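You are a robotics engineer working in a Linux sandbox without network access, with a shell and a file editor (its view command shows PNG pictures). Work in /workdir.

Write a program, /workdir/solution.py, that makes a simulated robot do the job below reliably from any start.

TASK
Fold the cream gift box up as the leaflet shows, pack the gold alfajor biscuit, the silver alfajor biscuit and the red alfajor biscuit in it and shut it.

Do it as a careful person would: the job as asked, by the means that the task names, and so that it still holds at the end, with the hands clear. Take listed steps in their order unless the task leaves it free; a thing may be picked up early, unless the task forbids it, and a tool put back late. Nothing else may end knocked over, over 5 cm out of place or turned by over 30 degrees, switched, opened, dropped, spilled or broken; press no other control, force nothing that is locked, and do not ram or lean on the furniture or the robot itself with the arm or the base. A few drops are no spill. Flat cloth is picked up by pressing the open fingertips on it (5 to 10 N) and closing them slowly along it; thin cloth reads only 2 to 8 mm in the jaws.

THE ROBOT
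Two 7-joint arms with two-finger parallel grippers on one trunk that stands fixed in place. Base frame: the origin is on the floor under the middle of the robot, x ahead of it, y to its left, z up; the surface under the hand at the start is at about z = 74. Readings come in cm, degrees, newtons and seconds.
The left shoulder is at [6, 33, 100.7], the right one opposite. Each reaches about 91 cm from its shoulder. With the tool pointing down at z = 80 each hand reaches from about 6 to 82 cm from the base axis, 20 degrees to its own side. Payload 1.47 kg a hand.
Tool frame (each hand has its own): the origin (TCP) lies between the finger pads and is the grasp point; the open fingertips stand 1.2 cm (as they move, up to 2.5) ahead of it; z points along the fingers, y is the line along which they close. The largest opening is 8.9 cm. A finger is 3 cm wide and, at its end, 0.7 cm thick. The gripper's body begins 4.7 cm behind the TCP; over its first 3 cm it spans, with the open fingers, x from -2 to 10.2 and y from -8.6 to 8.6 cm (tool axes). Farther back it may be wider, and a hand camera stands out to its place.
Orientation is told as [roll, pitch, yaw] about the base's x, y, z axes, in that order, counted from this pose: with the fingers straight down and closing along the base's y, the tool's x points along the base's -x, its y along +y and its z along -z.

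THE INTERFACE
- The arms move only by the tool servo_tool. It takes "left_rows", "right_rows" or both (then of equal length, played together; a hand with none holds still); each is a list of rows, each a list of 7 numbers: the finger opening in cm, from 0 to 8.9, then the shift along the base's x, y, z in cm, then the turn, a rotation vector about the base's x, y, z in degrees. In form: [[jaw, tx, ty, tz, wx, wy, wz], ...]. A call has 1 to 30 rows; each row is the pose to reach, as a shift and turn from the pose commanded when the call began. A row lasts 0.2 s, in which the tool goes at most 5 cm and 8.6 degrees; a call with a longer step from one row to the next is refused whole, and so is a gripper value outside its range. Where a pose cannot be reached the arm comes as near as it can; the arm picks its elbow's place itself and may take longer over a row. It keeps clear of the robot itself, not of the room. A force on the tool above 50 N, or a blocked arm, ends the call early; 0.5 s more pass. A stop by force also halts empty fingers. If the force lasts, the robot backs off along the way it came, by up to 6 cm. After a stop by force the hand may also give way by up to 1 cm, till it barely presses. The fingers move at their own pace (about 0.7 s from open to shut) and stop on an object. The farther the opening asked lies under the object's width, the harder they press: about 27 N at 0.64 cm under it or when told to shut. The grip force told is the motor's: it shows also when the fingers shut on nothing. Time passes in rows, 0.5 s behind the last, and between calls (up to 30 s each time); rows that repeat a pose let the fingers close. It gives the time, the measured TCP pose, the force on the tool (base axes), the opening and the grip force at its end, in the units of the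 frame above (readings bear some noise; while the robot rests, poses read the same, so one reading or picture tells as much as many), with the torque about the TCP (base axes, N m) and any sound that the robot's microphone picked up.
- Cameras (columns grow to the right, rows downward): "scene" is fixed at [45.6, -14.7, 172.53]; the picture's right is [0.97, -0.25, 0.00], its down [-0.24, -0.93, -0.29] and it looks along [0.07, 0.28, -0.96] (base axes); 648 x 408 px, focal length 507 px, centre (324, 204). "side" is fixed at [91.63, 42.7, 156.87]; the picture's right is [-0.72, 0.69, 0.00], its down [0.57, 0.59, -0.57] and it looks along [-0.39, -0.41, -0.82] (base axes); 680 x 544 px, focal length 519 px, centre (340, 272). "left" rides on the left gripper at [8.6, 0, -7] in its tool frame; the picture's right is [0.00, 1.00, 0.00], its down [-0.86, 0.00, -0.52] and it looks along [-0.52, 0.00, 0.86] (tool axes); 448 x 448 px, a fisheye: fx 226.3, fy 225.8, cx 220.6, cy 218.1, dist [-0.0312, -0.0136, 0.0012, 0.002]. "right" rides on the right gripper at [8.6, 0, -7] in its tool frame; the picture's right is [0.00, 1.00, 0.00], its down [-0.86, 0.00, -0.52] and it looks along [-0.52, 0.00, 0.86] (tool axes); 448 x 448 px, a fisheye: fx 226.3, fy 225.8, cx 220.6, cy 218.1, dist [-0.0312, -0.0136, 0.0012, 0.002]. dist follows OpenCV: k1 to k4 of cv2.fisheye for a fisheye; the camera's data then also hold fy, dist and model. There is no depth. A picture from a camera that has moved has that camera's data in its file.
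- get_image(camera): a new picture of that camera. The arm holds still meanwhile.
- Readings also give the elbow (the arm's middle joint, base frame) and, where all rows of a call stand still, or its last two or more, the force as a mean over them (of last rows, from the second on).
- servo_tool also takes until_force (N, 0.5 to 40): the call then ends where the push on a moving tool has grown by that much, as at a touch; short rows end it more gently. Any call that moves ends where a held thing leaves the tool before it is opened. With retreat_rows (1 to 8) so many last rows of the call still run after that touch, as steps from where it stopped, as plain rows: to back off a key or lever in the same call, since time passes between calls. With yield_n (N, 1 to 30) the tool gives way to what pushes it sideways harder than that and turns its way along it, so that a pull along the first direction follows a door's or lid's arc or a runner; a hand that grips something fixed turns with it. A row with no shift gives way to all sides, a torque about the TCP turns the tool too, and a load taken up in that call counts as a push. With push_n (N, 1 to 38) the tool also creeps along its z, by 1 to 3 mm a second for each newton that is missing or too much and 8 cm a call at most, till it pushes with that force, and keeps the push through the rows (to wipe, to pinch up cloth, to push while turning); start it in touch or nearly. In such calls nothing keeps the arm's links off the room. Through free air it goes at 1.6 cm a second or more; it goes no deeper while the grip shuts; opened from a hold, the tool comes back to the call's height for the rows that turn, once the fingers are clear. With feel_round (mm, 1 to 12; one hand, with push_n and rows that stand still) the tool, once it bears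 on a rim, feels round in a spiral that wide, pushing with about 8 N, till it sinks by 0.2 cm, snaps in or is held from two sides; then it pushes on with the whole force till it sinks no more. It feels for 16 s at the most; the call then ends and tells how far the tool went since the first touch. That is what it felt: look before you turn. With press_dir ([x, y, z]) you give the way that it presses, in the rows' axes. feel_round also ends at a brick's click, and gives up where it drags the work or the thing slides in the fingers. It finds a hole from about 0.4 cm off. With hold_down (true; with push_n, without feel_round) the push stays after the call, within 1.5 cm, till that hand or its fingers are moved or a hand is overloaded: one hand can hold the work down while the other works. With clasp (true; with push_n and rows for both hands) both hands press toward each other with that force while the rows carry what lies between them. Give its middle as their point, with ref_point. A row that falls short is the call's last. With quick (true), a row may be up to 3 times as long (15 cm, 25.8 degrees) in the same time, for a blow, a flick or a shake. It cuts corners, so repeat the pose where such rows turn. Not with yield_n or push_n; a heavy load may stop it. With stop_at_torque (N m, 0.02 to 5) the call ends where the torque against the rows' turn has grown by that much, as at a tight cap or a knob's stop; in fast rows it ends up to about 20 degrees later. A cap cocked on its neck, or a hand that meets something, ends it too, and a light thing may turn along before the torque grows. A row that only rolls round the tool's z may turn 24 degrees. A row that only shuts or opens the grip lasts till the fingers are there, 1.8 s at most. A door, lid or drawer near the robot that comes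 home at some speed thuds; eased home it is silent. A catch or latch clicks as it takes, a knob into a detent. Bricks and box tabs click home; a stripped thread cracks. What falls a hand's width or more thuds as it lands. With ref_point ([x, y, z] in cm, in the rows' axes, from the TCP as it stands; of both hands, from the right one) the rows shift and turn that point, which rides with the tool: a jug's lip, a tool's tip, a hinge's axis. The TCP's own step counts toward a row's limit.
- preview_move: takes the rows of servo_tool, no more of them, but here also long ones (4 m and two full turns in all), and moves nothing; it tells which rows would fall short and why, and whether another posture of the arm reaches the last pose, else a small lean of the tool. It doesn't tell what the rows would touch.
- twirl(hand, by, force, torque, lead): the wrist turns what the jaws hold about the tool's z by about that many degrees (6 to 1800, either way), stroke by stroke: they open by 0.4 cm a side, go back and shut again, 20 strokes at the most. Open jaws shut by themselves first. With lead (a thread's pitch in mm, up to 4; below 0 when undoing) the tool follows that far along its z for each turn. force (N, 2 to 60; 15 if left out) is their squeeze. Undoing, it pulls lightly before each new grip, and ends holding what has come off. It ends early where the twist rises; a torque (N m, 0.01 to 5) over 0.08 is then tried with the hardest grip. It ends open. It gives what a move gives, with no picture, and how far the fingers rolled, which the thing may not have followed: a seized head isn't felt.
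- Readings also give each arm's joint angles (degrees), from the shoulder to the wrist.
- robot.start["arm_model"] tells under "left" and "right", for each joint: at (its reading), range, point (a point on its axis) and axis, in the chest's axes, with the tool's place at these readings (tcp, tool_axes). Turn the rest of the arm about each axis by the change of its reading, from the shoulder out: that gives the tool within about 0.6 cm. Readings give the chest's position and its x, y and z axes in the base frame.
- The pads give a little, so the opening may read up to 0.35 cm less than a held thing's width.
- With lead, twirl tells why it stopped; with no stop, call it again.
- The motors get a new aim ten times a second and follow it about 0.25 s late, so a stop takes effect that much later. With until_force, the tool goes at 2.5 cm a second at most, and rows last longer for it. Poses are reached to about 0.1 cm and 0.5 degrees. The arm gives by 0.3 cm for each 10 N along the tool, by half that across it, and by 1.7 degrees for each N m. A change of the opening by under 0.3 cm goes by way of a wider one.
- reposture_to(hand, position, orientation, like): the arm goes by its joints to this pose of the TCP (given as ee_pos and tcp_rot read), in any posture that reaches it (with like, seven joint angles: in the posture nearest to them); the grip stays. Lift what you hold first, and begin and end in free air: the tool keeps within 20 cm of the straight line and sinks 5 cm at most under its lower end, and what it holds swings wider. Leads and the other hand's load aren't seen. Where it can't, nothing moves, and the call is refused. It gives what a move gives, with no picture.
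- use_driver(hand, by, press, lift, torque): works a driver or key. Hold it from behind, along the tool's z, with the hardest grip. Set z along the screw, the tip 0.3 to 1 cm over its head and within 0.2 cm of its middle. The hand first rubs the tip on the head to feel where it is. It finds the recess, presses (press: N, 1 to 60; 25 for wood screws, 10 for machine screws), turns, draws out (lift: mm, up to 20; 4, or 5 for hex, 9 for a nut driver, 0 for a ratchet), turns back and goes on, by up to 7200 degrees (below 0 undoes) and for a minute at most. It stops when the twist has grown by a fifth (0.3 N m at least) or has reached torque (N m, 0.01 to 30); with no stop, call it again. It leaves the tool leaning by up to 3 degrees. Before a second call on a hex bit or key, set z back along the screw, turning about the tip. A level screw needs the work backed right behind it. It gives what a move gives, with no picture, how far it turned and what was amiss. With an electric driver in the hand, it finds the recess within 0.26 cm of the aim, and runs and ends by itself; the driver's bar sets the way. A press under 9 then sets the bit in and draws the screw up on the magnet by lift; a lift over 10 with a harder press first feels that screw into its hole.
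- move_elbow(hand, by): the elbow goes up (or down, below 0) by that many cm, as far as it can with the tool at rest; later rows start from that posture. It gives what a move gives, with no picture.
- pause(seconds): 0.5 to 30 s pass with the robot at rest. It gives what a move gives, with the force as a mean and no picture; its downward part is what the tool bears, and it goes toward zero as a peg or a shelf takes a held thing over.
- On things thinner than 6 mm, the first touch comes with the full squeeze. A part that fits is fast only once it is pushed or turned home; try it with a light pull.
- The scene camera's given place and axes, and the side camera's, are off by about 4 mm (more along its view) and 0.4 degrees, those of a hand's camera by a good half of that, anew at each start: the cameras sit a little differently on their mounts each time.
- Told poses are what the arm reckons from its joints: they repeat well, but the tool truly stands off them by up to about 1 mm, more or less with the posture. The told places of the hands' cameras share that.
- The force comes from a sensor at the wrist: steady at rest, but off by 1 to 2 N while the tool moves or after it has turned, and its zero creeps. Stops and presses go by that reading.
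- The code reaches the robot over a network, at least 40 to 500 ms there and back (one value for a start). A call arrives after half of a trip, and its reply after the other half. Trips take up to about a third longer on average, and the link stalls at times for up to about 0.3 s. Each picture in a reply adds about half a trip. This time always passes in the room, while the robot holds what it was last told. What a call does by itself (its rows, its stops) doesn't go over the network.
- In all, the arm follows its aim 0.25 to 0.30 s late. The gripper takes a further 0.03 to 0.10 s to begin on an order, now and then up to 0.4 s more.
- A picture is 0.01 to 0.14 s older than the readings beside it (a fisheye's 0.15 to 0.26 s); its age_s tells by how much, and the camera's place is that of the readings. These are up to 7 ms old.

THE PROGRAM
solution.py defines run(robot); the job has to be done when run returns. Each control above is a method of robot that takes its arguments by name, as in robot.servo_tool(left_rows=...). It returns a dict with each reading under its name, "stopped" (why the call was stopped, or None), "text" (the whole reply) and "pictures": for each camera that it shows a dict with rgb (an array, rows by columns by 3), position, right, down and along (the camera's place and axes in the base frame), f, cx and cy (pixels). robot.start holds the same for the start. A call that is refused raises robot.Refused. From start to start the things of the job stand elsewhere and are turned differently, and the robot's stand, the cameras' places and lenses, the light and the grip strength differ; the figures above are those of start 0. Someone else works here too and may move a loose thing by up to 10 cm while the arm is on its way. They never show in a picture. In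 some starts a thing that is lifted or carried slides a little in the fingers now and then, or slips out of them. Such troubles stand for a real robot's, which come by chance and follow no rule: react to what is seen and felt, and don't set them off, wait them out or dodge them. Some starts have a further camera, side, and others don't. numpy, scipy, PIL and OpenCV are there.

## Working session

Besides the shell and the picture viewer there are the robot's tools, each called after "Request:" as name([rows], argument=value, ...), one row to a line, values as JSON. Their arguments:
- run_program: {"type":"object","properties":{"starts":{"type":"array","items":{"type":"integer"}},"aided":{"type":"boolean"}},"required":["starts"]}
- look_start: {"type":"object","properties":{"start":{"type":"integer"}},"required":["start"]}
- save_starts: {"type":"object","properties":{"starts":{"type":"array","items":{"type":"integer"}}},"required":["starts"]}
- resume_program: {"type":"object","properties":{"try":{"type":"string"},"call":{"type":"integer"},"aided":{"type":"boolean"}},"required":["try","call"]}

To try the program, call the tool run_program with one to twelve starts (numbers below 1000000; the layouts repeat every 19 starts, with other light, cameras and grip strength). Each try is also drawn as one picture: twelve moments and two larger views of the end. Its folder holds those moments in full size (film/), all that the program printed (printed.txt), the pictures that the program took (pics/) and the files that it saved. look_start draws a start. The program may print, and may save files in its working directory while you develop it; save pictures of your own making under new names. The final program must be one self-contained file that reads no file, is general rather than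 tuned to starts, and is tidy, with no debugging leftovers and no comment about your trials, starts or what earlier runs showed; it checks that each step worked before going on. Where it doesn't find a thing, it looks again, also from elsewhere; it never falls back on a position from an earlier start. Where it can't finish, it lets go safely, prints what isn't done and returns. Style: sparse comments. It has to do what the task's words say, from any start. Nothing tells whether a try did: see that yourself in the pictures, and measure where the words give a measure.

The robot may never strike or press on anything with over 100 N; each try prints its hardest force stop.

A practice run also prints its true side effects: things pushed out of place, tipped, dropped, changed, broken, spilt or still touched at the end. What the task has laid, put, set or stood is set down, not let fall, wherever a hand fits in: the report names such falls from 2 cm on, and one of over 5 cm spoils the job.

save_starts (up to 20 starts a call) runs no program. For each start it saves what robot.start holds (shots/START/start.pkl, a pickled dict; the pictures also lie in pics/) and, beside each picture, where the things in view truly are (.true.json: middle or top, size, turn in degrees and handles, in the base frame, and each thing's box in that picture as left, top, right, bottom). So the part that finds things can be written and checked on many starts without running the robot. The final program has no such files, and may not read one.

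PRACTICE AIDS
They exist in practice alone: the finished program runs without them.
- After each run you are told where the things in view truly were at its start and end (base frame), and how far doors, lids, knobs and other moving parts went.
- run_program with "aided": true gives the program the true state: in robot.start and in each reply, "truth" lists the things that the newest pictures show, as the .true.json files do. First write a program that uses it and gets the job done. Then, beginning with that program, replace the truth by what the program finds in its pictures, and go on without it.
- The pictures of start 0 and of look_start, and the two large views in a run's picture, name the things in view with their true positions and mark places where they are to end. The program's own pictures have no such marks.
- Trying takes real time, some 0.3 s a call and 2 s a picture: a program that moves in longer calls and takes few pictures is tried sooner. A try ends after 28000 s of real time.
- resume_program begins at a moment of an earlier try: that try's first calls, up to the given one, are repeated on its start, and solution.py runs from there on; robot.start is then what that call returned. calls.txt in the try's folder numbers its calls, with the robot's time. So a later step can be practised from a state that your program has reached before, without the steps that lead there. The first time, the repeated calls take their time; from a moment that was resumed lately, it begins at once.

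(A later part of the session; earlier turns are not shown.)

Request:
run_program(starts=[3016,4012,4013,4015,4018,4020,4023,4026,4009,4010,4011,4014])

```text
start 3016: the program ran to its end; ended at 1015 s after 578 calls; force stops 0; side effects: none; picture: runs/068_start3016/film.png
truly, at the start (base frame, cm): cream gift box middle [58.9, -1.4, 74.1], turned -28.0 degrees; alfajor biscuit middle [51.1, 29.9, 74.9], turned -167.0 degrees; cream gift box inside top [59.0, -1.2, 74.3], turned -28.0 degrees; alfajor biscuit middle [70.9, -22.5, 74.9], turned 142.0 degrees; alfajor biscuit middle [75.2, 28.6, 74.9], turned 118.0 degrees; cream gift box inner wall middle [52.9, -12.6, 74.1], turned to -0.0 degrees (shut 90.0, open 0.0); cream gift box wall top middle [54.0, -10.5, 74.1], turned to -0.0 degrees (shut 90.0, open 0.0); cream gift box left front ear middle [44.3, -2.6, 74.1], turned to -0.0 degrees (shut 90.0, open 0.0); cream gift box left back ear middle [51.8, 11.3, 74.1], turned to 0.0 degrees (shut 90.0, open 0.0); cream gift box front wall middle [55.2, -8.3, 74.1], turned to -0.0 degrees (shut 90.0, open 0.0); cream gift box left lid wing middle [56.3, 17.5, 74.1], turned to 0.0 degrees (shut 90.0, open 0.0); cream gift box left side middle [48.1, 4.5, 74.1], turned to 0.0 degrees (shut 90.0, open 0.0); cream gift box right front ear middle [65.9, -14.3, 74.1], turned to -0.0 degrees (shut 90.0, open 0.0); cream gift box back wall middle [62.6, 5.5, 74.1], turned to -0.0 degrees (shut 90.0, open 0.0); cream gift box lid middle [66.1, 11.9, 74.1], turned to -0.0 degrees (shut 90.0, open 0.0); cream gift box right side middle [69.8, -7.2, 74.1], turned to 0.0 degrees (shut 90.0, open 0.0)
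truly, at the end (base frame, cm): cream gift box middle [55.2, 1.0, 74.1], turned 0.0 degrees; alfajor biscuit middle [55.3, 1.7, 75.2], turned -77.0 degrees; cream gift box inside top [55.2, 1.1, 74.3], turned 0.0 degrees; alfajor biscuit middle [60.8, 1.0, 75.2], turned -129.0 degrees; alfajor biscuit middle [49.2, 1.5, 75.2], turned -153.0 degrees; cream gift box left back ear middle [47.5, 6.4, 76.3], turned to 89.3 degrees (shut 90.0, open 0.0); cream gift box back wall middle [55.2, 6.7, 76.3], turned to 87.1 degrees (shut 90.0, open 0.0); cream gift box wall top middle [55.2, -4.4, 78.5], turned to 89.4 degrees (shut 90.0, open 0.0); cream gift box left front ear middle [47.7, -4.3, 76.3], turned to 89.5 degrees (shut 90.0, open 0.0); cream gift box front wall middle [55.1, -4.7, 76.3], turned to 89.3 degrees (shut 90.0, open 0.0); cream gift box inner wall middle [55.2, -4.0, 76.4], turned to 89.6 degrees (shut 90.0, open 0.0); cream gift box lid flap middle [55.2, -3.6, 76.7], turned to 86.2 degrees (shut 90.0, open 0.0); cream gift box lid middle [55.2, 1.7, 78.4], turned to 93.2 degrees (shut 90.0, open 0.0); cream gift box left lid wing middle [45.6, 1.5, 76.9], turned to 93.0 degrees (shut 90.0, open 0.0); cream gift box right back ear middle [63.0, 6.3, 76.3], turned to 89.3 degrees (shut 90.0, open 0.0); cream gift box left side middle [45.0, 1.1, 76.3], turned to 89.4 degrees (shut 90.0, open 0.0)
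truly, parts that move: cream gift box inner wall turns from 90 (shut) to 0 (open) degrees: -0 at the start, -1.6 to 110.3 on the way, 89.6 at the end; cream gift box wall top turns from 90 (shut) to 0 (open) degrees: -0 at the start, -0.4 to 98.7 on the way, 89.4 at the end; cream gift box left front ear turns from 90 (shut) to 0 (open) degrees: -0 at the start, -8.4 to 146.3 on the way, 89.5 at the end; cream gift box left back ear turns from 90 (shut) to 0 (open) degrees: 0 at the start, -8.3 to 145.7 on the way, 89.3 at the end; cream gift box front wall turns from 90 (shut) to 0 (open) degrees: -0 at the start, -0 to 91.1 on the way, 89.3 at the end; cream gift box left lid wing turns from 90 (shut) to 0 (open) degrees: 0 at the start, -0.1 to 158.5 on the way, 93 at the end; cream gift box left side turns from 90 (shut) to 0 (open) degrees: 0 at the start, 0 to 138.4 on the way, 89.4 at the end; cream gift box right front ear turns from 90 (shut) to 0 (open) degrees: -0 at the start, -9.2 to 148.9 on the way, 89.5 at the end
The box is folded, packed and shut.

start 4012: the program ran to its end; ended at 1208 s after 622 calls; force stops 0; side effects: none; picture: runs/068_start4012/film.png
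truly, at the start (base frame, cm): cream gift box middle [58.7, -11.5, 74.1], turned -25.0 degrees; alfajor biscuit middle [71.8, 19.0, 74.9], turned 20.0 degrees; cream gift box inside top [58.8, -11.3, 74.3], turned -25.0 degrees; alfajor biscuit middle [63.0, -42.1, 74.9], turned 15.0 degrees; alfajor biscuit middle [63.6, 28.1, 74.9], turned 89.0 degrees; cream gift box inner wall middle [53.4, -23.0, 74.1], turned to -0.0 degrees (shut 90.0, open 0.0); cream gift box wall top middle [54.4, -20.8, 74.1], turned to -0.0 degrees (shut 90.0, open 0.0); cream gift box left front ear middle [44.2, -13.6, 74.1], turned to -0.0 degrees (shut 90.0, open 0.0); cream gift box front wall middle [55.5, -18.6, 74.1], turned to -0.0 degrees (shut 90.0, open 0.0); cream gift box left side middle [47.5, -6.3, 74.1], turned to 0.0 degrees (shut 90.0, open 0.0); cream gift box left lid wing middle [54.9, 7.2, 74.1], turned to 0.0 degrees (shut 90.0, open 0.0); cream gift box right front ear middle [66.5, -23.9, 74.1], turned to -0.0 degrees (shut 90.0, open 0.0); cream gift box left back ear middle [50.8, 0.7, 74.1], turned to 0.0 degrees (shut 90.0, open 0.0); cream gift box right side middle [69.9, -16.6, 74.1], turned to 0.0 degrees (shut 90.0, open 0.0); cream gift box back wall middle [62.0, -4.3, 74.1], turned to -0.0 degrees (shut 90.0, open 0.0); cream gift box lid flap middle [67.9, 8.5, 74.1], turned to 0.0 degrees (shut 90.0, open 0.0)
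truly, at the end (base frame, cm): cream gift box middle [54.8, 0.9, 74.1], turned -1.0 degrees; alfajor biscuit middle [54.8, 1.6, 75.2], turned 115.0 degrees; cream gift box inside top [54.8, 1.1, 74.3], turned -1.0 degrees; alfajor biscuit middle [60.3, 0.7, 75.2], turned 104.0 degrees; alfajor biscuit middle [48.8, 1.4, 75.2], turned 179.0 degrees; cream gift box left back ear middle [47.1, 6.3, 76.3], turned to 89.3 degrees (shut 90.0, open 0.0); cream gift box back wall middle [54.9, 6.7, 76.3], turned to 87.0 degrees (shut 90.0, open 0.0); cream gift box wall top middle [54.7, -4.5, 78.5], turned to 89.6 degrees (shut 90.0, open 0.0); cream gift box left front ear middle [47.3, -4.4, 76.3], turned to 89.5 degrees (shut 90.0, open 0.0); cream gift box front wall middle [54.7, -4.8, 76.3], turned to 89.3 degrees (shut 90.0, open 0.0); cream gift box inner wall middle [54.7, -4.1, 76.3], turned to 89.4 degrees (shut 90.0, open 0.0); cream gift box lid flap middle [54.7, -3.6, 76.8], turned to 86.8 degrees (shut 90.0, open 0.0); cream gift box lid middle [54.8, 1.6, 78.5], turned to 92.5 degrees (shut 90.0, open 0.0); cream gift box left lid wing middle [45.2, 1.5, 76.9], turned to 93.1 degrees (shut 90.0, open 0.0); cream gift box right back ear middle [62.6, 6.1, 76.3], turned to 89.3 degrees (shut 90.0, open 0.0); cream gift box left side middle [44.6, 1.0, 76.3], turned to 89.6 degrees (shut 90.0, open 0.0)
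truly, parts that move: cream gift box inner wall turns from 90 (shut) to 0 (open) degrees: -0 at the start, -1.3 to 109.4 on the way, 89.4 at the end; cream gift box wall top turns from 90 (shut) to 0 (open) degrees: -0 at the start, -0.4 to 98.1 on the way, 89.6 at the end; cream gift box left front ear turns from 90 (shut) to 0 (open) degrees: -0 at the start, -9.5 to 145.1 on the way, 89.5 at the end; cream gift box front wall turns from 90 (shut) to 0 (open) degrees: -0 at the start, -0.1 to 91.1 on the way, 89.3 at the end; cream gift box left side turns from 90 (shut) to 0 (open) degrees: 0 at the start, 0 to 138.9 on the way, 89.6 at the end; cream gift box left lid wing turns from 90 (shut) to 0 (open) degrees: 0 at the start, -0.1 to 158.4 on the way, 93.1 at the end; cream gift box right front ear turns from 90 (shut) to 0 (open) degrees: -0 at the start, -8.1 to 146.6 on the way, 89.5 at the end; cream gift box left back ear turns from 90 (shut) to 0 (open) degrees: 0 at the start, -9.5 to 145.4 on the way, 89.3 at the end
The box is folded, packed and shut.

start 4013: the program ran to its end; ended at 1062 s after 640 calls; force stops 0; side effects: none; picture: runs/068_start4013/film.png
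truly, at the start (base frame, cm): cream gift box middle [61.2, -2.4, 74.1], turned -96.0 degrees; alfajor biscuit middle [59.9, 29.3, 74.9], turned -15.0 degrees; cream gift box inside top [61.3, -2.5, 74.3], turned -96.0 degrees; alfajor biscuit middle [86.7, -22.9, 74.9], turned 103.0 degrees; alfajor biscuit middle [69.3, 19.3, 74.9], turned 0.0 degrees; cream gift box right front ear middle [51.8, -13.8, 74.1], turned to -0.0 degrees (shut 90.0, open 0.0); cream gift box inner wall middle [48.5, -1.0, 74.1], turned to -0.0 degrees (shut 90.0, open 0.0); cream gift box wall top middle [50.9, -1.3, 74.1], turned to -0.0 degrees (shut 90.0, open 0.0); cream gift box front wall middle [53.4, -1.6, 74.1], turned to -0.0 degrees (shut 90.0, open 0.0); cream gift box right side middle [59.8, -14.7, 74.1], turned to 0.0 degrees (shut 90.0, open 0.0); cream gift box left front ear middle [54.6, 10.7, 74.1], turned to -0.0 degrees (shut 90.0, open 0.0); cream gift box right back ear middle [67.5, -15.5, 74.1], turned to 0.0 degrees (shut 90.0, open 0.0); cream gift box back wall middle [69.0, -3.3, 74.1], turned to -0.0 degrees (shut 90.0, open 0.0); cream gift box left side middle [62.6, 9.8, 74.1], turned to 0.0 degrees (shut 90.0, open 0.0); cream gift box right lid wing middle [75.2, -15.3, 74.1], turned to 0.0 degrees (shut 90.0, open 0.0); cream gift box lid middle [76.2, -4.1, 74.1], turned to -0.0 degrees (shut 90.0, open 0.0)
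truly, at the end (base frame, cm): cream gift box middle [60.5, 1.0, 74.1], turned -1.0 degrees; alfajor biscuit middle [60.8, 1.6, 75.2], turned 76.0 degrees; cream gift box inside top [60.5, 1.1, 74.3], turned -1.0 degrees; alfajor biscuit middle [66.3, 1.0, 75.2], turned -169.0 degrees; alfajor biscuit middle [54.6, 1.3, 75.2], turned 98.0 degrees; cream gift box left back ear middle [52.9, 6.4, 76.3], turned to 89.3 degrees (shut 90.0, open 0.0); cream gift box left front ear middle [53.0, -4.3, 76.3], turned to 89.5 degrees (shut 90.0, open 0.0); cream gift box back wall middle [60.6, 6.7, 76.3], turned to 87.1 degrees (shut 90.0, open 0.0); cream gift box wall top middle [60.5, -4.4, 78.5], turned to 87.5 degrees (shut 90.0, open 0.0); cream gift box left lid wing middle [50.9, 1.5, 76.9], turned to 93.1 degrees (shut 90.0, open 0.0); cream gift box front wall middle [60.5, -4.7, 76.3], turned to 89.3 degrees (shut 90.0, open 0.0); cream gift box left side middle [50.4, 1.1, 76.3], turned to 89.5 degrees (shut 90.0, open 0.0); cream gift box inner wall middle [60.5, -4.0, 76.4], turned to 91.6 degrees (shut 90.0, open 0.0); cream gift box lid flap middle [60.5, -3.6, 76.7], turned to 86.1 degrees (shut 90.0, open 0.0); cream gift box lid middle [60.6, 1.7, 78.4], turned to 93.3 degrees (shut 90.0, open 0.0); cream gift box right back ear middle [68.3, 6.2, 76.3], turned to 89.3 degrees (shut 90.0, open 0.0)
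truly, parts that move: cream gift box right front ear turns from 90 (shut) to 0 (open) degrees: -0 at the start, -9.4 to 147.9 on the way, 89.5 at the end; cream gift box inner wall turns from 90 (shut) to 0 (open) degrees: -0 at the start, -1.3 to 110.1 on the way, 91.6 at the end; cream gift box wall top turns from 90 (shut) to 0 (open) degrees: -0 at the start, -0.5 to 98.8 on the way, 87.5 at the end; cream gift box front wall turns from 90 (shut) to 0 (open) degrees: -0 at the start, -0 to 91.6 on the way, 89.3 at the end; cream gift box right side turns from 90 (shut) to 0 (open) degrees: 0 at the start, 0 to 138.9 on the way, 89 at the end; cream gift box left front ear turns from 90 (shut) to 0 (open) degrees: -0 at the start, -7.1 to 143.3 on the way, 89.5 at the end; cream gift box right back ear turns from 90 (shut) to 0 (open) degrees: 0 at the start, -9.4 to 145.9 on the way, 89.3 at the end; cream gift box back wall turns from 90 (shut) to 0 (open) degrees: -0 at the start, -0.1 to 90.6 on the way, 87.1 at the end
The red biscuit slipped out of the fingers.
The box is folded, packed and shut.

start 4015: the program ran to its end; ended at 1171 s after 649 calls; force stops 0; side effects: none; picture: runs/068_start4015/film.png
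truly, at the start (base frame, cm): cream gift box middle [66.1, 0.1, 74.1], turned 74.0 degrees; alfajor biscuit middle [51.9, 24.4, 74.9], turned 62.0 degrees; cream gift box inside top [65.9, 0.1, 74.3], turned 74.0 degrees; alfajor biscuit middle [55.8, -24.9, 74.9], turned -160.0 degrees; alfajor biscuit middle [62.3, 28.8, 74.9], turned -158.0 degrees; cream gift box left lid wing middle [48.2, -6.4, 74.1], turned to 0.0 degrees (shut 90.0, open 0.0); cream gift box left back ear middle [55.2, -9.5, 74.1], turned to 0.0 degrees (shut 90.0, open 0.0); cream gift box left side middle [62.6, -11.7, 74.1], turned to 0.0 degrees (shut 90.0, open 0.0); cream gift box right lid wing middle [54.5, 15.2, 74.1], turned to 0.0 degrees (shut 90.0, open 0.0); cream gift box lid flap middle [45.0, 6.3, 74.1], turned to -0.0 degrees (shut 90.0, open 0.0); cream gift box lid middle [51.6, 4.3, 74.1], turned to -0.0 degrees (shut 90.0, open 0.0); cream gift box back wall middle [58.6, 2.3, 74.1], turned to -0.0 degrees (shut 90.0, open 0.0); cream gift box left front ear middle [70.3, -14.0, 74.1], turned to -0.0 degrees (shut 90.0, open 0.0); cream gift box right back ear middle [62.1, 14.0, 74.1], turned to 0.0 degrees (shut 90.0, open 0.0)
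truly, at the end (base frame, cm): cream gift box middle [55.1, 1.2, 74.1], turned 0.0 degrees; alfajor biscuit middle [55.1, 1.9, 75.2], turned 157.0 degrees; cream gift box inside top [55.1, 1.3, 74.3], turned 0.0 degrees; alfajor biscuit middle [60.9, 1.0, 75.2], turned -71.0 degrees; alfajor biscuit middle [49.0, 1.6, 75.2], turned -68.0 degrees; cream gift box left back ear middle [47.4, 6.5, 76.3], turned to 89.3 degrees (shut 90.0, open 0.0); cream gift box back wall middle [55.1, 6.9, 76.3], turned to 87.1 degrees (shut 90.0, open 0.0); cream gift box wall top middle [55.1, -4.2, 78.5], turned to 89.4 degrees (shut 90.0, open 0.0); cream gift box left front ear middle [47.6, -4.2, 76.3], turned to 89.5 degrees (shut 90.0, open 0.0); cream gift box front wall middle [55.1, -4.5, 76.3], turned to 89.3 degrees (shut 90.0, open 0.0); cream gift box inner wall middle [55.1, -3.8, 76.4], turned to 89.7 degrees (shut 90.0, open 0.0); cream gift box lid flap middle [55.1, -3.4, 76.6], turned to 86.1 degrees (shut 90.0, open 0.0); cream gift box lid middle [55.1, 1.9, 78.4], turned to 93.3 degrees (shut 90.0, open 0.0); cream gift box left lid wing middle [45.5, 1.7, 76.9], turned to 93.1 degrees (shut 90.0, open 0.0); cream gift box right back ear middle [62.8, 6.5, 76.3], turned to 89.3 degrees (shut 90.0, open 0.0); cream gift box left side middle [44.9, 1.2, 76.3], turned to 89.6 degrees (shut 90.0, open 0.0)
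truly, parts that move: cream gift box left lid wing turns from 90 (shut) to 0 (open) degrees: 0 at the start, -0.1 to 158.9 on the way, 93.1 at the end; cream gift box left back ear turns from 90 (shut) to 0 (open) degrees: 0 at the start, -8.5 to 146.3 on the way, 89.3 at the end; cream gift box left side turns from 90 (shut) to 0 (open) degrees: 0 at the start, -0.1 to 138.5 on the way, 89.6 at the end; cream gift box right lid wing turns from 90 (shut) to 0 (open) degrees: 0 at the start, -0.1 to 157.5 on the way, 92.3 at the end; cream gift box lid flap turns from 90 (shut) to 0 (open) degrees: -0 at the start, -0 to 100.8 on the way, 86.1 at the end; cream gift box lid turns from 90 (shut) to 0 (open) degrees: -0 at the start, -0.1 to 93.3 on the way, 93.3 at the end; cream gift box back wall turns from 90 (shut) to 0 (open) degrees: -0 at the start, -0.1 to 90.6 on the way, 87.1 at the end; cream gift box left front ear turns from 90 (shut) to 0 (open) degrees: -0 at the start, -8.6 to 146.3 on the way, 89.5 at the end
The box is folded, packed and shut.

start 4018: the program ran to its end; ended at 1035 s after 631 calls; force stops 0; side effects: none; picture: runs/068_start4018/film.png
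truly, at the start (base frame, cm): cream gift box middle [61.4, 5.5, 74.1], turned 134.0 degrees; alfajor biscuit middle [51.4, 25.7, 74.9], turned -92.0 degrees; cream gift box inside top [61.3, 5.4, 74.3], turned 134.0 degrees; alfajor biscuit middle [61.9, -27.6, 74.9], turned 13.0 degrees; alfajor biscuit middle [74.3, 32.3, 74.9], turned -107.0 degrees; cream gift box lid flap middle [45.5, -9.6, 74.1], turned to 0.0 degrees (shut 90.0, open 0.0); cream gift box lid middle [50.5, -4.9, 74.1], turned to -0.0 degrees (shut 90.0, open 0.0); cream gift box right lid wing middle [42.5, 3.1, 74.1], turned to 0.0 degrees (shut 90.0, open 0.0); cream gift box left lid wing middle [58.0, -13.2, 74.1], turned to 0.0 degrees (shut 90.0, open 0.0); cream gift box back wall middle [55.8, 0.2, 74.1], turned to -0.0 degrees (shut 90.0, open 0.0); cream gift box right side middle [52.9, 14.5, 74.1], turned to 0.0 degrees (shut 90.0, open 0.0); cream gift box right back ear middle [47.3, 9.1, 74.1], turned to 0.0 degrees (shut 90.0, open 0.0); cream gift box left back ear middle [64.3, -8.7, 74.1], turned to 0.0 degrees (shut 90.0, open 0.0); cream gift box right front ear middle [58.8, 20.0, 74.1], turned to -0.0 degrees (shut 90.0, open 0.0); cream gift box left side middle [69.9, -3.4, 74.1], turned to 0.0 degrees (shut 90.0, open 0.0); cream gift box front wall middle [67.1, 10.9, 74.1], turned to -0.0 degrees (shut 90.0, open 0.0)
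truly, at the end (base frame, cm): cream gift box middle [55.6, 1.2, 74.1], turned 0.0 degrees; alfajor biscuit middle [55.6, 2.0, 75.2], turned -2.0 degrees; cream gift box inside top [55.6, 1.3, 74.3], turned 0.0 degrees; alfajor biscuit middle [61.4, 1.3, 75.2], turned 102.0 degrees; alfajor biscuit middle [49.6, 1.7, 75.2], turned -17.0 degrees; cream gift box left back ear middle [47.9, 6.6, 76.3], turned to 89.3 degrees (shut 90.0, open 0.0); cream gift box back wall middle [55.7, 6.9, 76.3], turned to 87.1 degrees (shut 90.0, open 0.0); cream gift box wall top middle [55.6, -4.2, 78.5], turned to 88.4 degrees (shut 90.0, open 0.0); cream gift box left front ear middle [48.1, -4.1, 76.3], turned to 89.5 degrees (shut 90.0, open 0.0); cream gift box front wall middle [55.6, -4.5, 76.3], turned to 89.3 degrees (shut 90.0, open 0.0); cream gift box inner wall middle [55.6, -3.8, 76.4], turned to 90.7 degrees (shut 90.0, open 0.0); cream gift box lid flap middle [55.6, -3.4, 76.7], turned to 86.2 degrees (shut 90.0, open 0.0); cream gift box lid middle [55.6, 1.9, 78.4], turned to 93.2 degrees (shut 90.0, open 0.0); cream gift box left lid wing middle [46.0, 1.7, 76.9], turned to 93.3 degrees (shut 90.0, open 0.0); cream gift box left side middle [45.4, 1.2, 76.3], turned to 89.4 degrees (shut 90.0, open 0.0); cream gift box right back ear middle [63.4, 6.4, 76.3], turned to 89.3 degrees (shut 90.0, open 0.0)
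truly, parts that move: cream gift box lid flap turns from 90 (shut) to 0 (open) degrees: 0 at the start, 0 to 105.3 on the way, 86.2 at the end; cream gift box lid turns from 90 (shut) to 0 (open) degrees: -0 at the start, -0.2 to 93.2 on the way, 93.2 at the end; cream gift box right lid wing turns from 90 (shut) to 0 (open) degrees: 0 at the start, -0.1 to 159 on the way, 93.2 at the end; cream gift box left lid wing turns from 90 (shut) to 0 (open) degrees: 0 at the start, 0 to 159.3 on the way, 93.3 at the end; cream gift box back wall turns from 90 (shut) to 0 (open) degrees: -0 at the start, -0.1 to 90.6 on the way, 87.1 at the end; cream gift box right side turns from 90 (shut) to 0 (open) degrees: 0 at the start, 0 to 137.9 on the way, 89 at the end; cream gift box right back ear turns from 90 (shut) to 0 (open) degrees: 0 at the start, -7.3 to 144.6 on the way, 89.3 at the end; cream gift box left back ear turns from 90 (shut) to 0 (open) degrees: 0 at the start, -8.4 to 146.5 on the way, 89.3 at the end
The box is folded, packed and shut.

start 4020: the program ran to its end; ended at 1118 s after 611 calls; force stops 0; side effects: none; picture: runs/068_start4020/film.png
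truly, at the start (base frame, cm): cream gift box middle [56.0, -0.4, 74.1], turned -118.0 degrees; alfajor biscuit middle [57.6, 29.9, 74.9], turned -52.0 degrees; cream gift box inside top [56.2, -0.5, 74.3], turned -118.0 degrees; alfajor biscuit middle [78.6, -24.9, 74.9], turned -7.0 degrees; alfajor biscuit middle [70.8, 16.8, 74.9], turned 9.0 degrees; cream gift box right side middle [50.2, -11.2, 74.1], turned to 0.0 degrees (shut 90.0, open 0.0); cream gift box right front ear middle [43.1, -7.4, 74.1], turned to -0.0 degrees (shut 90.0, open 0.0); cream gift box right back ear middle [57.0, -14.9, 74.1], turned to 0.0 degrees (shut 90.0, open 0.0); cream gift box front wall middle [49.1, 3.3, 74.1], turned to -0.0 degrees (shut 90.0, open 0.0); cream gift box right lid wing middle [64.2, -17.6, 74.1], turned to 0.0 degrees (shut 90.0, open 0.0); cream gift box wall top middle [46.9, 4.5, 74.1], turned to -0.0 degrees (shut 90.0, open 0.0); cream gift box inner wall middle [44.8, 5.7, 74.1], turned to -0.0 degrees (shut 90.0, open 0.0); cream gift box back wall middle [62.9, -4.1, 74.1], turned to -0.0 degrees (shut 90.0, open 0.0); cream gift box left front ear middle [54.8, 14.3, 74.1], turned to -0.0 degrees (shut 90.0, open 0.0); cream gift box lid middle [69.3, -7.5, 74.1], turned to -0.0 degrees (shut 90.0, open 0.0); cream gift box left side middle [61.8, 10.5, 74.1], turned to 0.0 degrees (shut 90.0, open 0.0)
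truly, at the end (base frame, cm): cream gift box middle [55.2, 1.0, 74.1], turned -1.0 degrees; alfajor biscuit middle [55.3, 1.7, 75.2], turned 38.0 degrees; cream gift box inside top [55.2, 1.1, 74.3], turned -1.0 degrees; alfajor biscuit middle [61.0, 1.1, 75.2], turned 81.0 degrees; alfajor biscuit middle [49.1, 1.5, 75.2], turned 106.0 degrees; cream gift box left back ear middle [47.5, 6.5, 76.3], turned to 89.3 degrees (shut 90.0, open 0.0); cream gift box back wall middle [55.3, 6.7, 76.3], turned to 87.1 degrees (shut 90.0, open 0.0); cream gift box wall top middle [55.1, -4.4, 78.5], turned to 89.8 degrees (shut 90.0, open 0.0); cream gift box left front ear middle [47.6, -4.2, 76.3], turned to 89.5 degrees (shut 90.0, open 0.0); cream gift box front wall middle [55.1, -4.7, 76.3], turned to 89.3 degrees (shut 90.0, open 0.0); cream gift box inner wall middle [55.1, -4.0, 76.3], turned to 89.2 degrees (shut 90.0, open 0.0); cream gift box lid flap middle [55.1, -3.6, 76.7], turned to 86.1 degrees (shut 90.0, open 0.0); cream gift box lid middle [55.2, 1.7, 78.4], turned to 93.3 degrees (shut 90.0, open 0.0); cream gift box left lid wing middle [45.5, 1.6, 76.9], turned to 92.2 degrees (shut 90.0, open 0.0); cream gift box right back ear middle [63.0, 6.2, 76.3], turned to 89.3 degrees (shut 90.0, open 0.0); cream gift box left side middle [45.0, 1.1, 76.3], turned to 89.5 degrees (shut 90.0, open 0.0)
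truly, parts that move: cream gift box right side turns from 90 (shut) to 0 (open) degrees: 0 at the start, 0 to 139 on the way, 89.2 at the end; cream gift box right front ear turns from 90 (shut) to 0 (open) degrees: -0 at the start, -9.6 to 149 on the way, 89.5 at the end; cream gift box right back ear turns from 90 (shut) to 0 (open) degrees: 0 at the start, -9.6 to 147.1 on the way, 89.3 at the end; cream gift box front wall turns from 90 (shut) to 0 (open) degrees: -0 at the start, -0 to 91.2 on the way, 89.3 at the end; cream gift box right lid wing turns from 90 (shut) to 0 (open) degrees: 0 at the start, 0 to 159 on the way, 93.2 at the end; cream gift box wall top turns from 90 (shut) to 0 (open) degrees: -0 at the start, -0.3 to 98.6 on the way, 89.8 at the end; cream gift box inner wall turns from 90 (shut) to 0 (open) degrees: -0 at the start, -1.4 to 108.1 on the way, 89.2 at the end; cream gift box back wall turns from 90 (shut) to 0 (open) degrees: -0 at the start, -0.1 to 90.6 on the way, 87.1 at the end
The red biscuit slipped out of the fingers.
The box is folded, packed and shut.

start 4023: the program ran to its end; ended at 971 s after 580 calls; force stops 0; side effects: none; picture: runs/068_start4023/film.png
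truly, at the start (base frame, cm): cream gift box middle [58.9, -1.4, 74.1], turned -28.0 degrees; alfajor biscuit middle [51.1, 29.9, 74.9], turned -167.0 degrees; cream gift box inside top [59.0, -1.2, 74.3], turned -28.0 degrees; alfajor biscuit middle [70.9, -22.5, 74.9], turned 142.0 degrees; alfajor biscuit middle [75.2, 28.6, 74.9], turned 118.0 degrees; cream gift box left lid wing middle [56.3, 17.5, 74.1], turned to 0.0 degrees (shut 90.0, open 0.0); cream gift box lid flap middle [69.4, 18.0, 74.1], turned to 0.0 degrees (shut 90.0, open 0.0); cream gift box left back ear middle [51.8, 11.3, 74.1], turned to 0.0 degrees (shut 90.0, open 0.0); cream gift box lid middle [66.1, 11.9, 74.1], turned to -0.0 degrees (shut 90.0, open 0.0); cream gift box back wall middle [62.6, 5.5, 74.1], turned to -0.0 degrees (shut 90.0, open 0.0); cream gift box left front ear middle [44.3, -2.6, 74.1], turned to -0.0 degrees (shut 90.0, open 0.0); cream gift box left side middle [48.1, 4.5, 74.1], turned to 0.0 degrees (shut 90.0, open 0.0); cream gift box inner wall middle [52.9, -12.6, 74.1], turned to -0.0 degrees (shut 90.0, open 0.0); cream gift box wall top middle [54.0, -10.5, 74.1], turned to -0.0 degrees (shut 90.0, open 0.0); cream gift box right lid wing middle [76.1, 6.8, 74.1], turned to 0.0 degrees (shut 90.0, open 0.0); cream gift box front wall middle [55.2, -8.3, 74.1], turned to -0.0 degrees (shut 90.0, open 0.0)
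truly, at the end (base frame, cm): cream gift box middle [55.2, 1.3, 74.1], turned 0.0 degrees; alfajor biscuit middle [55.1, 2.1, 75.2], turned -76.0 degrees; cream gift box inside top [55.2, 1.4, 74.3], turned 0.0 degrees; alfajor biscuit middle [60.9, 1.3, 75.2], turned -128.0 degrees; alfajor biscuit middle [49.1, 1.5, 75.2], turned -152.0 degrees; cream gift box left back ear middle [47.4, 6.6, 76.3], turned to 89.3 degrees (shut 90.0, open 0.0); cream gift box back wall middle [55.2, 7.0, 76.3], turned to 87.1 degrees (shut 90.0, open 0.0); cream gift box wall top middle [55.2, -4.1, 78.5], turned to 89.2 degrees (shut 90.0, open 0.0); cream gift box left front ear middle [47.7, -4.1, 76.3], turned to 89.5 degrees (shut 90.0, open 0.0); cream gift box front wall middle [55.2, -4.4, 76.3], turned to 89.3 degrees (shut 90.0, open 0.0); cream gift box inner wall middle [55.2, -3.7, 76.4], turned to 89.8 degrees (shut 90.0, open 0.0); cream gift box lid middle [55.2, 2.0, 78.4], turned to 93.2 degrees (shut 90.0, open 0.0); cream gift box lid flap middle [55.2, -3.3, 76.7], turned to 86.2 degrees (shut 90.0, open 0.0); cream gift box left lid wing middle [45.5, 1.7, 76.9], turned to 92.4 degrees (shut 90.0, open 0.0); cream gift box left side middle [45.0, 1.2, 76.3], turned to 89.4 degrees (shut 90.0, open 0.0); cream gift box right front ear middle [62.7, -4.0, 76.3], turned to 89.5 degrees (shut 90.0, open 0.0)
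truly, parts that move: cream gift box left lid wing turns from 90 (shut) to 0 (open) degrees: 0 at the start, -0.1 to 157.6 on the way, 92.4 at the end; cream gift box lid flap turns from 90 (shut) to 0 (open) degrees: 0 at the start, 0 to 104.5 on the way, 86.2 at the end; cream gift box left back ear turns from 90 (shut) to 0 (open) degrees: 0 at the start, -8.3 to 147 on the way, 89.3 at the end; cream gift box lid turns from 90 (shut) to 0 (open) degrees: -0 at the start, -0.2 to 93.2 on the way, 93.2 at the end; cream gift box back wall turns from 90 (shut) to 0 (open) degrees: -0 at the start, -0.2 to 90.6 on the way, 87.1 at the end; cream gift box left front ear turns from 90 (shut) to 0 (open) degrees: -0 at the start, -8.3 to 146.5 on the way, 89.5 at the end; cream gift box left side turns from 90 (shut) to 0 (open) degrees: 0 at the start, 0 to 138.4 on the way, 89.4 at the end; cream gift box inner wall turns from 90 (shut) to 0 (open) degrees: -0 at the start, -1.2 to 110.1 on the way, 89.8 at the end
The box is folded, packed and shut.

start 4026: the program ran to its end; ended at 1073 s after 663 calls; force stops 0; side effects: none; picture: runs/068_start4026/film.png
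truly, at the start (base frame, cm): cream gift box middle [63.3, -3.3, 74.1], turned 117.0 degrees; alfajor biscuit middle [54.1, 19.4, 74.9], turned -62.0 degrees; cream gift box inside top [63.2, -3.4, 74.3], turned 117.0 degrees; alfajor biscuit middle [77.5, -24.6, 74.9], turned 77.0 degrees; alfajor biscuit middle [71.7, 21.0, 74.9], turned 85.0 degrees; cream gift box lid flap middle [43.8, -13.4, 74.1], turned to 0.0 degrees (shut 90.0, open 0.0); cream gift box lid middle [49.9, -10.3, 74.1], turned to -0.0 degrees (shut 90.0, open 0.0); cream gift box left lid wing middle [54.8, -20.4, 74.1], turned to 0.0 degrees (shut 90.0, open 0.0); cream gift box right lid wing middle [44.5, -0.4, 74.1], turned to 0.0 degrees (shut 90.0, open 0.0); cream gift box back wall middle [56.4, -6.9, 74.1], turned to -0.0 degrees (shut 90.0, open 0.0); cream gift box right back ear middle [50.8, 4.0, 74.1], turned to 0.0 degrees (shut 90.0, open 0.0); cream gift box right side middle [57.7, 7.6, 74.1], turned to 0.0 degrees (shut 90.0, open 0.0); cream gift box left back ear middle [62.1, -17.8, 74.1], turned to 0.0 degrees (shut 90.0, open 0.0); cream gift box right front ear middle [64.8, 11.3, 74.1], turned to -0.0 degrees (shut 90.0, open 0.0); cream gift box left side middle [69.0, -14.3, 74.1], turned to 0.0 degrees (shut 90.0, open 0.0); cream gift box front wall middle [70.3, 0.3, 74.1], turned to -0.0 degrees (shut 90.0, open 0.0)
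truly, at the end (base frame, cm): cream gift box middle [55.1, 1.1, 74.1], turned 0.0 degrees; alfajor biscuit middle [55.1, 1.9, 75.2], turned 28.0 degrees; cream gift box inside top [55.1, 1.3, 74.3], turned 0.0 degrees; alfajor biscuit middle [60.8, 1.3, 75.2], turned 166.0 degrees; alfajor biscuit middle [49.0, 1.5, 75.2], turned 174.0 degrees; cream gift box left back ear middle [47.3, 6.5, 76.3], turned to 89.3 degrees (shut 90.0, open 0.0); cream gift box back wall middle [55.1, 6.9, 76.3], turned to 87.0 degrees (shut 90.0, open 0.0); cream gift box wall top middle [55.0, -4.2, 78.5], turned to 89.0 degrees (shut 90.0, open 0.0); cream gift box left front ear middle [47.6, -4.2, 76.3], turned to 89.5 degrees (shut 90.0, open 0.0); cream gift box front wall middle [55.0, -4.6, 76.3], turned to 89.3 degrees (shut 90.0, open 0.0); cream gift box inner wall middle [55.0, -3.8, 76.4], turned to 90.1 degrees (shut 90.0, open 0.0); cream gift box lid flap middle [55.0, -3.4, 76.7], turned to 86.2 degrees (shut 90.0, open 0.0); cream gift box lid middle [55.1, 1.8, 78.4], turned to 93.2 degrees (shut 90.0, open 0.0); cream gift box left lid wing middle [45.4, 1.6, 76.9], turned to 93.4 degrees (shut 90.0, open 0.0); cream gift box right back ear middle [62.8, 6.5, 76.3], turned to 89.3 degrees (shut 90.0, open 0.0); cream gift box left side middle [44.9, 1.2, 76.3], turned to 89.6 degrees (shut 90.0, open 0.0)
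truly, parts that move: cream gift box lid flap turns from 90 (shut) to 0 (open) degrees: 0 at the start, 0 to 102.6 on the way, 86.2 at the end; cream gift box lid turns from 90 (shut) to 0 (open) degrees: -0 at the start, -0.1 to 93.2 on the way, 93.2 at the end; cream gift box left lid wing turns from 90 (shut) to 0 (open) degrees: 0 at the start, 0 to 160 on the way, 93.4 at the end; cream gift box right lid wing turns from 90 (shut) to 0 (open) degrees: 0 at the start, -0.1 to 157.5 on the way, 93.4 at the end; cream gift box back wall turns from 90 (shut) to 0 (open) degrees: -0 at the start, -0.2 to 90.6 on the way, 87 at the end; cream gift box right back ear turns from 90 (shut) to 0 (open) degrees: 0 at the start, -6.2 to 144.6 on the way, 89.3 at the end; cream gift box right side turns from 90 (shut) to 0 (open) degrees: 0 at the start, -0.1 to 137.4 on the way, 89.1 at the end; cream gift box left back ear turns from 90 (shut) to 0 (open) degrees: 0 at the start, -9.5 to 148.1 on the way, 89.3 at the end
The box is folded, packed and shut.

start 4009: the program ran to its end; ended at 1120 s after 606 calls; force stops 0; side effects: none; picture: runs/068_start4009/film.png
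truly, at the start (base frame, cm): cream gift box middle [57.4, 5.3, 74.1], turned -94.0 degrees; alfajor biscuit middle [76.2, 24.5, 74.9], turned 19.0 degrees; cream gift box inside top [57.5, 5.3, 74.3], turned -94.0 degrees; alfajor biscuit middle [53.8, -16.1, 74.9], turned -102.0 degrees; alfajor biscuit middle [45.9, 28.4, 74.9], turned 66.0 degrees; cream gift box right front ear middle [48.4, -6.3, 74.1], turned to -0.0 degrees (shut 90.0, open 0.0); cream gift box left front ear middle [50.3, 18.2, 74.1], turned to -0.0 degrees (shut 90.0, open 0.0); cream gift box inner wall middle [44.7, 6.3, 74.1], turned to -0.0 degrees (shut 90.0, open 0.0); cream gift box wall top middle [47.1, 6.1, 74.1], turned to -0.0 degrees (shut 90.0, open 0.0); cream gift box front wall middle [49.6, 6.0, 74.1], turned to -0.0 degrees (shut 90.0, open 0.0); cream gift box right side middle [56.4, -6.9, 74.1], turned to 0.0 degrees (shut 90.0, open 0.0); cream gift box left side middle [58.3, 17.6, 74.1], turned to 0.0 degrees (shut 90.0, open 0.0); cream gift box left back ear middle [66.1, 17.0, 74.1], turned to 0.0 degrees (shut 90.0, open 0.0); cream gift box right back ear middle [64.1, -7.5, 74.1], turned to 0.0 degrees (shut 90.0, open 0.0); cream gift box back wall middle [65.2, 4.7, 74.1], turned to -0.0 degrees (shut 90.0, open 0.0)
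truly, at the end (base frame, cm): cream gift box middle [54.3, 0.9, 74.1], turned 0.0 degrees; alfajor biscuit middle [54.4, 1.6, 75.2], turned 109.0 degrees; cream gift box inside top [54.3, 1.1, 74.3], turned 0.0 degrees; alfajor biscuit middle [59.9, 0.8, 75.2], turned -14.0 degrees; alfajor biscuit middle [48.3, 1.4, 75.2], turned 155.0 degrees; cream gift box left back ear middle [46.6, 6.3, 76.3], turned to 89.3 degrees (shut 90.0, open 0.0); cream gift box back wall middle [54.3, 6.7, 76.3], turned to 87.0 degrees (shut 90.0, open 0.0); cream gift box wall top middle [54.3, -4.4, 78.5], turned to 89.6 degrees (shut 90.0, open 0.0); cream gift box left front ear middle [46.8, -4.4, 76.3], turned to 89.5 degrees (shut 90.0, open 0.0); cream gift box front wall middle [54.3, -4.8, 76.3], turned to 89.3 degrees (shut 90.0, open 0.0); cream gift box inner wall middle [54.3, -4.0, 76.3], turned to 89.5 degrees (shut 90.0, open 0.0); cream gift box lid flap middle [54.3, -3.6, 76.7], turned to 86.4 degrees (shut 90.0, open 0.0); cream gift box lid middle [54.3, 1.6, 78.4], turned to 93.0 degrees (shut 90.0, open 0.0); cream gift box left lid wing middle [44.7, 1.5, 76.9], turned to 92.6 degrees (shut 90.0, open 0.0); cream gift box right back ear middle [62.1, 6.2, 76.3], turned to 89.3 degrees (shut 90.0, open 0.0); cream gift box left side middle [44.1, 1.0, 76.3], turned to 89.6 degrees (shut 90.0, open 0.0)
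truly, parts that move: cream gift box right front ear turns from 90 (shut) to 0 (open) degrees: -0 at the start, -7.6 to 146.8 on the way, 89.5 at the end; cream gift box left front ear turns from 90 (shut) to 0 (open) degrees: -0 at the start, -8.6 to 146.5 on the way, 89.5 at the end; cream gift box inner wall turns from 90 (shut) to 0 (open) degrees: -0 at the start, -1.5 to 108.3 on the way, 89.5 at the end; cream gift box wall top turns from 90 (shut) to 0 (open) degrees: -0 at the start, -0.5 to 98.5 on the way, 89.6 at the end; cream gift box front wall turns from 90 (shut) to 0 (open) degrees: -0 at the start, -0 to 91 on the way, 89.3 at the end; cream gift box right side turns from 90 (shut) to 0 (open) degrees: 0 at the start, -0.1 to 138 on the way, 89.1 at the end; cream gift box left side turns from 90 (shut) to 0 (open) degrees: 0 at the start, 0 to 138.5 on the way, 89.6 at the end; cream gift box left back ear turns from 90 (shut) to 0 (open) degrees: 0 at the start, -8.6 to 144.9 on the way, 89.3 at the end
The red biscuit slipped out of the fingers.
The box is folded, packed and shut.

start 4010: the program ran to its end; ended at 1031 s after 606 calls; force stops 0; side effects: none; picture: runs/068_start4010/film.png
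truly, at the start (base frame, cm): cream gift box middle [54.9, 6.3, 74.1], turned -85.0 degrees; alfajor biscuit middle [46.9, 32.6, 74.9], turned 12.0 degrees; cream gift box inside top [55.1, 6.3, 74.3], turned -85.0 degrees; alfajor biscuit middle [65.0, -20.2, 74.9], turned 164.0 degrees; alfajor biscuit middle [77.6, 38.7, 74.9], turned -9.0 degrees; cream gift box left front ear middle [45.9, 17.9, 74.1], turned to -0.0 degrees (shut 90.0, open 0.0); cream gift box left side middle [53.9, 18.6, 74.1], turned to 0.0 degrees (shut 90.0, open 0.0); cream gift box left back ear middle [61.6, 19.2, 74.1], turned to 0.0 degrees (shut 90.0, open 0.0); cream gift box front wall middle [47.1, 5.6, 74.1], turned to -0.0 degrees (shut 90.0, open 0.0); cream gift box right front ear middle [48.0, -6.6, 74.1], turned to -0.0 degrees (shut 90.0, open 0.0); cream gift box wall top middle [44.7, 5.4, 74.1], turned to -0.0 degrees (shut 90.0, open 0.0); cream gift box inner wall middle [42.2, 5.2, 74.1], turned to -0.0 degrees (shut 90.0, open 0.0); cream gift box right side middle [56.0, -6.0, 74.1], turned to 0.0 degrees (shut 90.0, open 0.0); cream gift box left lid wing middle [69.3, 18.9, 74.1], turned to 0.0 degrees (shut 90.0, open 0.0); cream gift box back wall middle [62.7, 7.0, 74.1], turned to -0.0 degrees (shut 90.0, open 0.0); cream gift box right back ear middle [63.7, -5.2, 74.1], turned to 0.0 degrees (shut 90.0, open 0.0)
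truly, at the end (base frame, cm): cream gift box middle [54.1, 0.7, 74.1], turned -1.0 degrees; alfajor biscuit middle [54.1, 1.3, 75.2], turned 101.0 degrees; cream gift box inside top [54.1, 0.8, 74.3], turned -1.0 degrees; alfajor biscuit middle [59.6, 0.6, 75.2], turned -107.0 degrees; alfajor biscuit middle [48.2, 1.1, 75.2], turned 81.0 degrees; cream gift box left back ear middle [46.5, 6.1, 76.3], turned to 89.3 degrees (shut 90.0, open 0.0); cream gift box wall top middle [54.1, -4.7, 78.5], turned to 89.5 degrees (shut 90.0, open 0.0); cream gift box back wall middle [54.2, 6.4, 76.3], turned to 87.1 degrees (shut 90.0, open 0.0); cream gift box left front ear middle [46.6, -4.6, 76.3], turned to 89.5 degrees (shut 90.0, open 0.0); cream gift box front wall middle [54.1, -5.0, 76.3], turned to 89.3 degrees (shut 90.0, open 0.0); cream gift box inner wall middle [54.1, -4.3, 76.3], turned to 89.6 degrees (shut 90.0, open 0.0); cream gift box lid flap middle [54.1, -3.9, 76.6], turned to 86.0 degrees (shut 90.0, open 0.0); cream gift box lid middle [54.1, 1.4, 78.4], turned to 93.5 degrees (shut 90.0, open 0.0); cream gift box left lid wing middle [44.5, 1.2, 76.8], turned to 92.2 degrees (shut 90.0, open 0.0); cream gift box right back ear middle [61.9, 5.9, 76.3], turned to 89.3 degrees (shut 90.0, open 0.0); cream gift box right front ear middle [61.5, -4.8, 76.3], turned to 89.5 degrees (shut 90.0, open 0.0)
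truly, parts that move: cream gift box left front ear turns from 90 (shut) to 0 (open) degrees: -0 at the start, -8.9 to 147.3 on the way, 89.5 at the end; cream gift box left side turns from 90 (shut) to 0 (open) degrees: 0 at the start, 0 to 138.6 on the way, 89.6 at the end; cream gift box left back ear turns from 90 (shut) to 0 (open) degrees: 0 at the start, -8.9 to 145.8 on the way, 89.3 at the end; cream gift box front wall turns from 90 (shut) to 0 (open) degrees: -0 at the start, -0 to 91.2 on the way, 89.3 at the end; cream gift box right front ear turns from 90 (shut) to 0 (open) degrees: -0 at the start, -9.5 to 145.1 on the way, 89.5 at the end; cream gift box wall top turns from 90 (shut) to 0 (open) degrees: -0 at the start, -0.4 to 98.1 on the way, 89.5 at the end; cream gift box inner wall turns from 90 (shut) to 0 (open) degrees: -0 at the start, -1.5 to 109.9 on the way, 89.6 at the end; cream gift box right side turns from 90 (shut) to 0 (open) degrees: 0 at the start, -0.1 to 138.9 on the way, 89.1 at the end
The box is folded, packed and shut.

start 4011: the program ran to its end; ended at 1136 s after 639 calls; force stops 0; side effects: none; picture: runs/068_start4011/film.png
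truly, at the start (base frame, cm): cream gift box middle [55.1, 0.8, 74.1], turned -102.0 degrees; alfajor biscuit middle [49.2, 35.3, 74.9], turned 56.0 degrees; cream gift box inside top [55.3, 0.8, 74.3], turned -102.0 degrees; alfajor biscuit middle [62.1, -23.7, 74.9], turned -60.0 degrees; alfajor biscuit middle [61.8, 33.6, 74.9], turned 86.0 degrees; cream gift box right front ear middle [44.7, -9.5, 74.1], turned to -0.0 degrees (shut 90.0, open 0.0); cream gift box right side middle [52.5, -11.2, 74.1], turned to 0.0 degrees (shut 90.0, open 0.0); cream gift box front wall middle [47.4, 2.5, 74.1], turned to -0.0 degrees (shut 90.0, open 0.0); cream gift box wall top middle [45.0, 3.0, 74.1], turned to -0.0 degrees (shut 90.0, open 0.0); cream gift box right back ear middle [60.1, -12.8, 74.1], turned to 0.0 degrees (shut 90.0, open 0.0); cream gift box inner wall middle [42.6, 3.5, 74.1], turned to -0.0 degrees (shut 90.0, open 0.0); cream gift box back wall middle [62.8, -0.8, 74.1], turned to -0.0 degrees (shut 90.0, open 0.0); cream gift box left front ear middle [49.8, 14.6, 74.1], turned to -0.0 degrees (shut 90.0, open 0.0); cream gift box right lid wing middle [67.8, -13.4, 74.1], turned to 0.0 degrees (shut 90.0, open 0.0); cream gift box left side middle [57.7, 12.9, 74.1], turned to 0.0 degrees (shut 90.0, open 0.0); cream gift box lid middle [69.9, -2.3, 74.1], turned to -0.0 degrees (shut 90.0, open 0.0)
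truly, at the end (base frame, cm): cream gift box middle [54.1, 1.3, 74.1], turned 0.0 degrees; alfajor biscuit middle [54.0, 1.9, 75.2], turned 146.0 degrees; cream gift box inside top [54.1, 1.4, 74.3], turned 0.0 degrees; alfajor biscuit middle [59.8, 1.2, 75.2], turned 29.0 degrees; alfajor biscuit middle [48.1, 1.6, 75.2], turned 174.0 degrees; cream gift box left back ear middle [46.3, 6.6, 76.3], turned to 89.3 degrees (shut 90.0, open 0.0); cream gift box back wall middle [54.1, 7.0, 76.3], turned to 87.0 degrees (shut 90.0, open 0.0); cream gift box wall top middle [54.1, -4.1, 78.4], turned to 91.0 degrees (shut 90.0, open 0.0); cream gift box left front ear middle [46.6, -4.1, 76.3], turned to 89.5 degrees (shut 90.0, open 0.0); cream gift box front wall middle [54.1, -4.4, 76.3], turned to 89.3 degrees (shut 90.0, open 0.0); cream gift box inner wall middle [54.1, -3.7, 76.3], turned to 88.0 degrees (shut 90.0, open 0.0); cream gift box lid middle [54.1, 2.0, 78.5], turned to 92.8 degrees (shut 90.0, open 0.0); cream gift box lid flap middle [54.1, -3.3, 76.8], turned to 86.6 degrees (shut 90.0, open 0.0); cream gift box right back ear middle [61.8, 6.6, 76.3], turned to 89.3 degrees (shut 90.0, open 0.0); cream gift box left lid wing middle [44.4, 1.7, 76.9], turned to 92.9 degrees (shut 90.0, open 0.0); cream gift box left side middle [43.9, 1.2, 76.3], turned to 89.6 degrees (shut 90.0, open 0.0)
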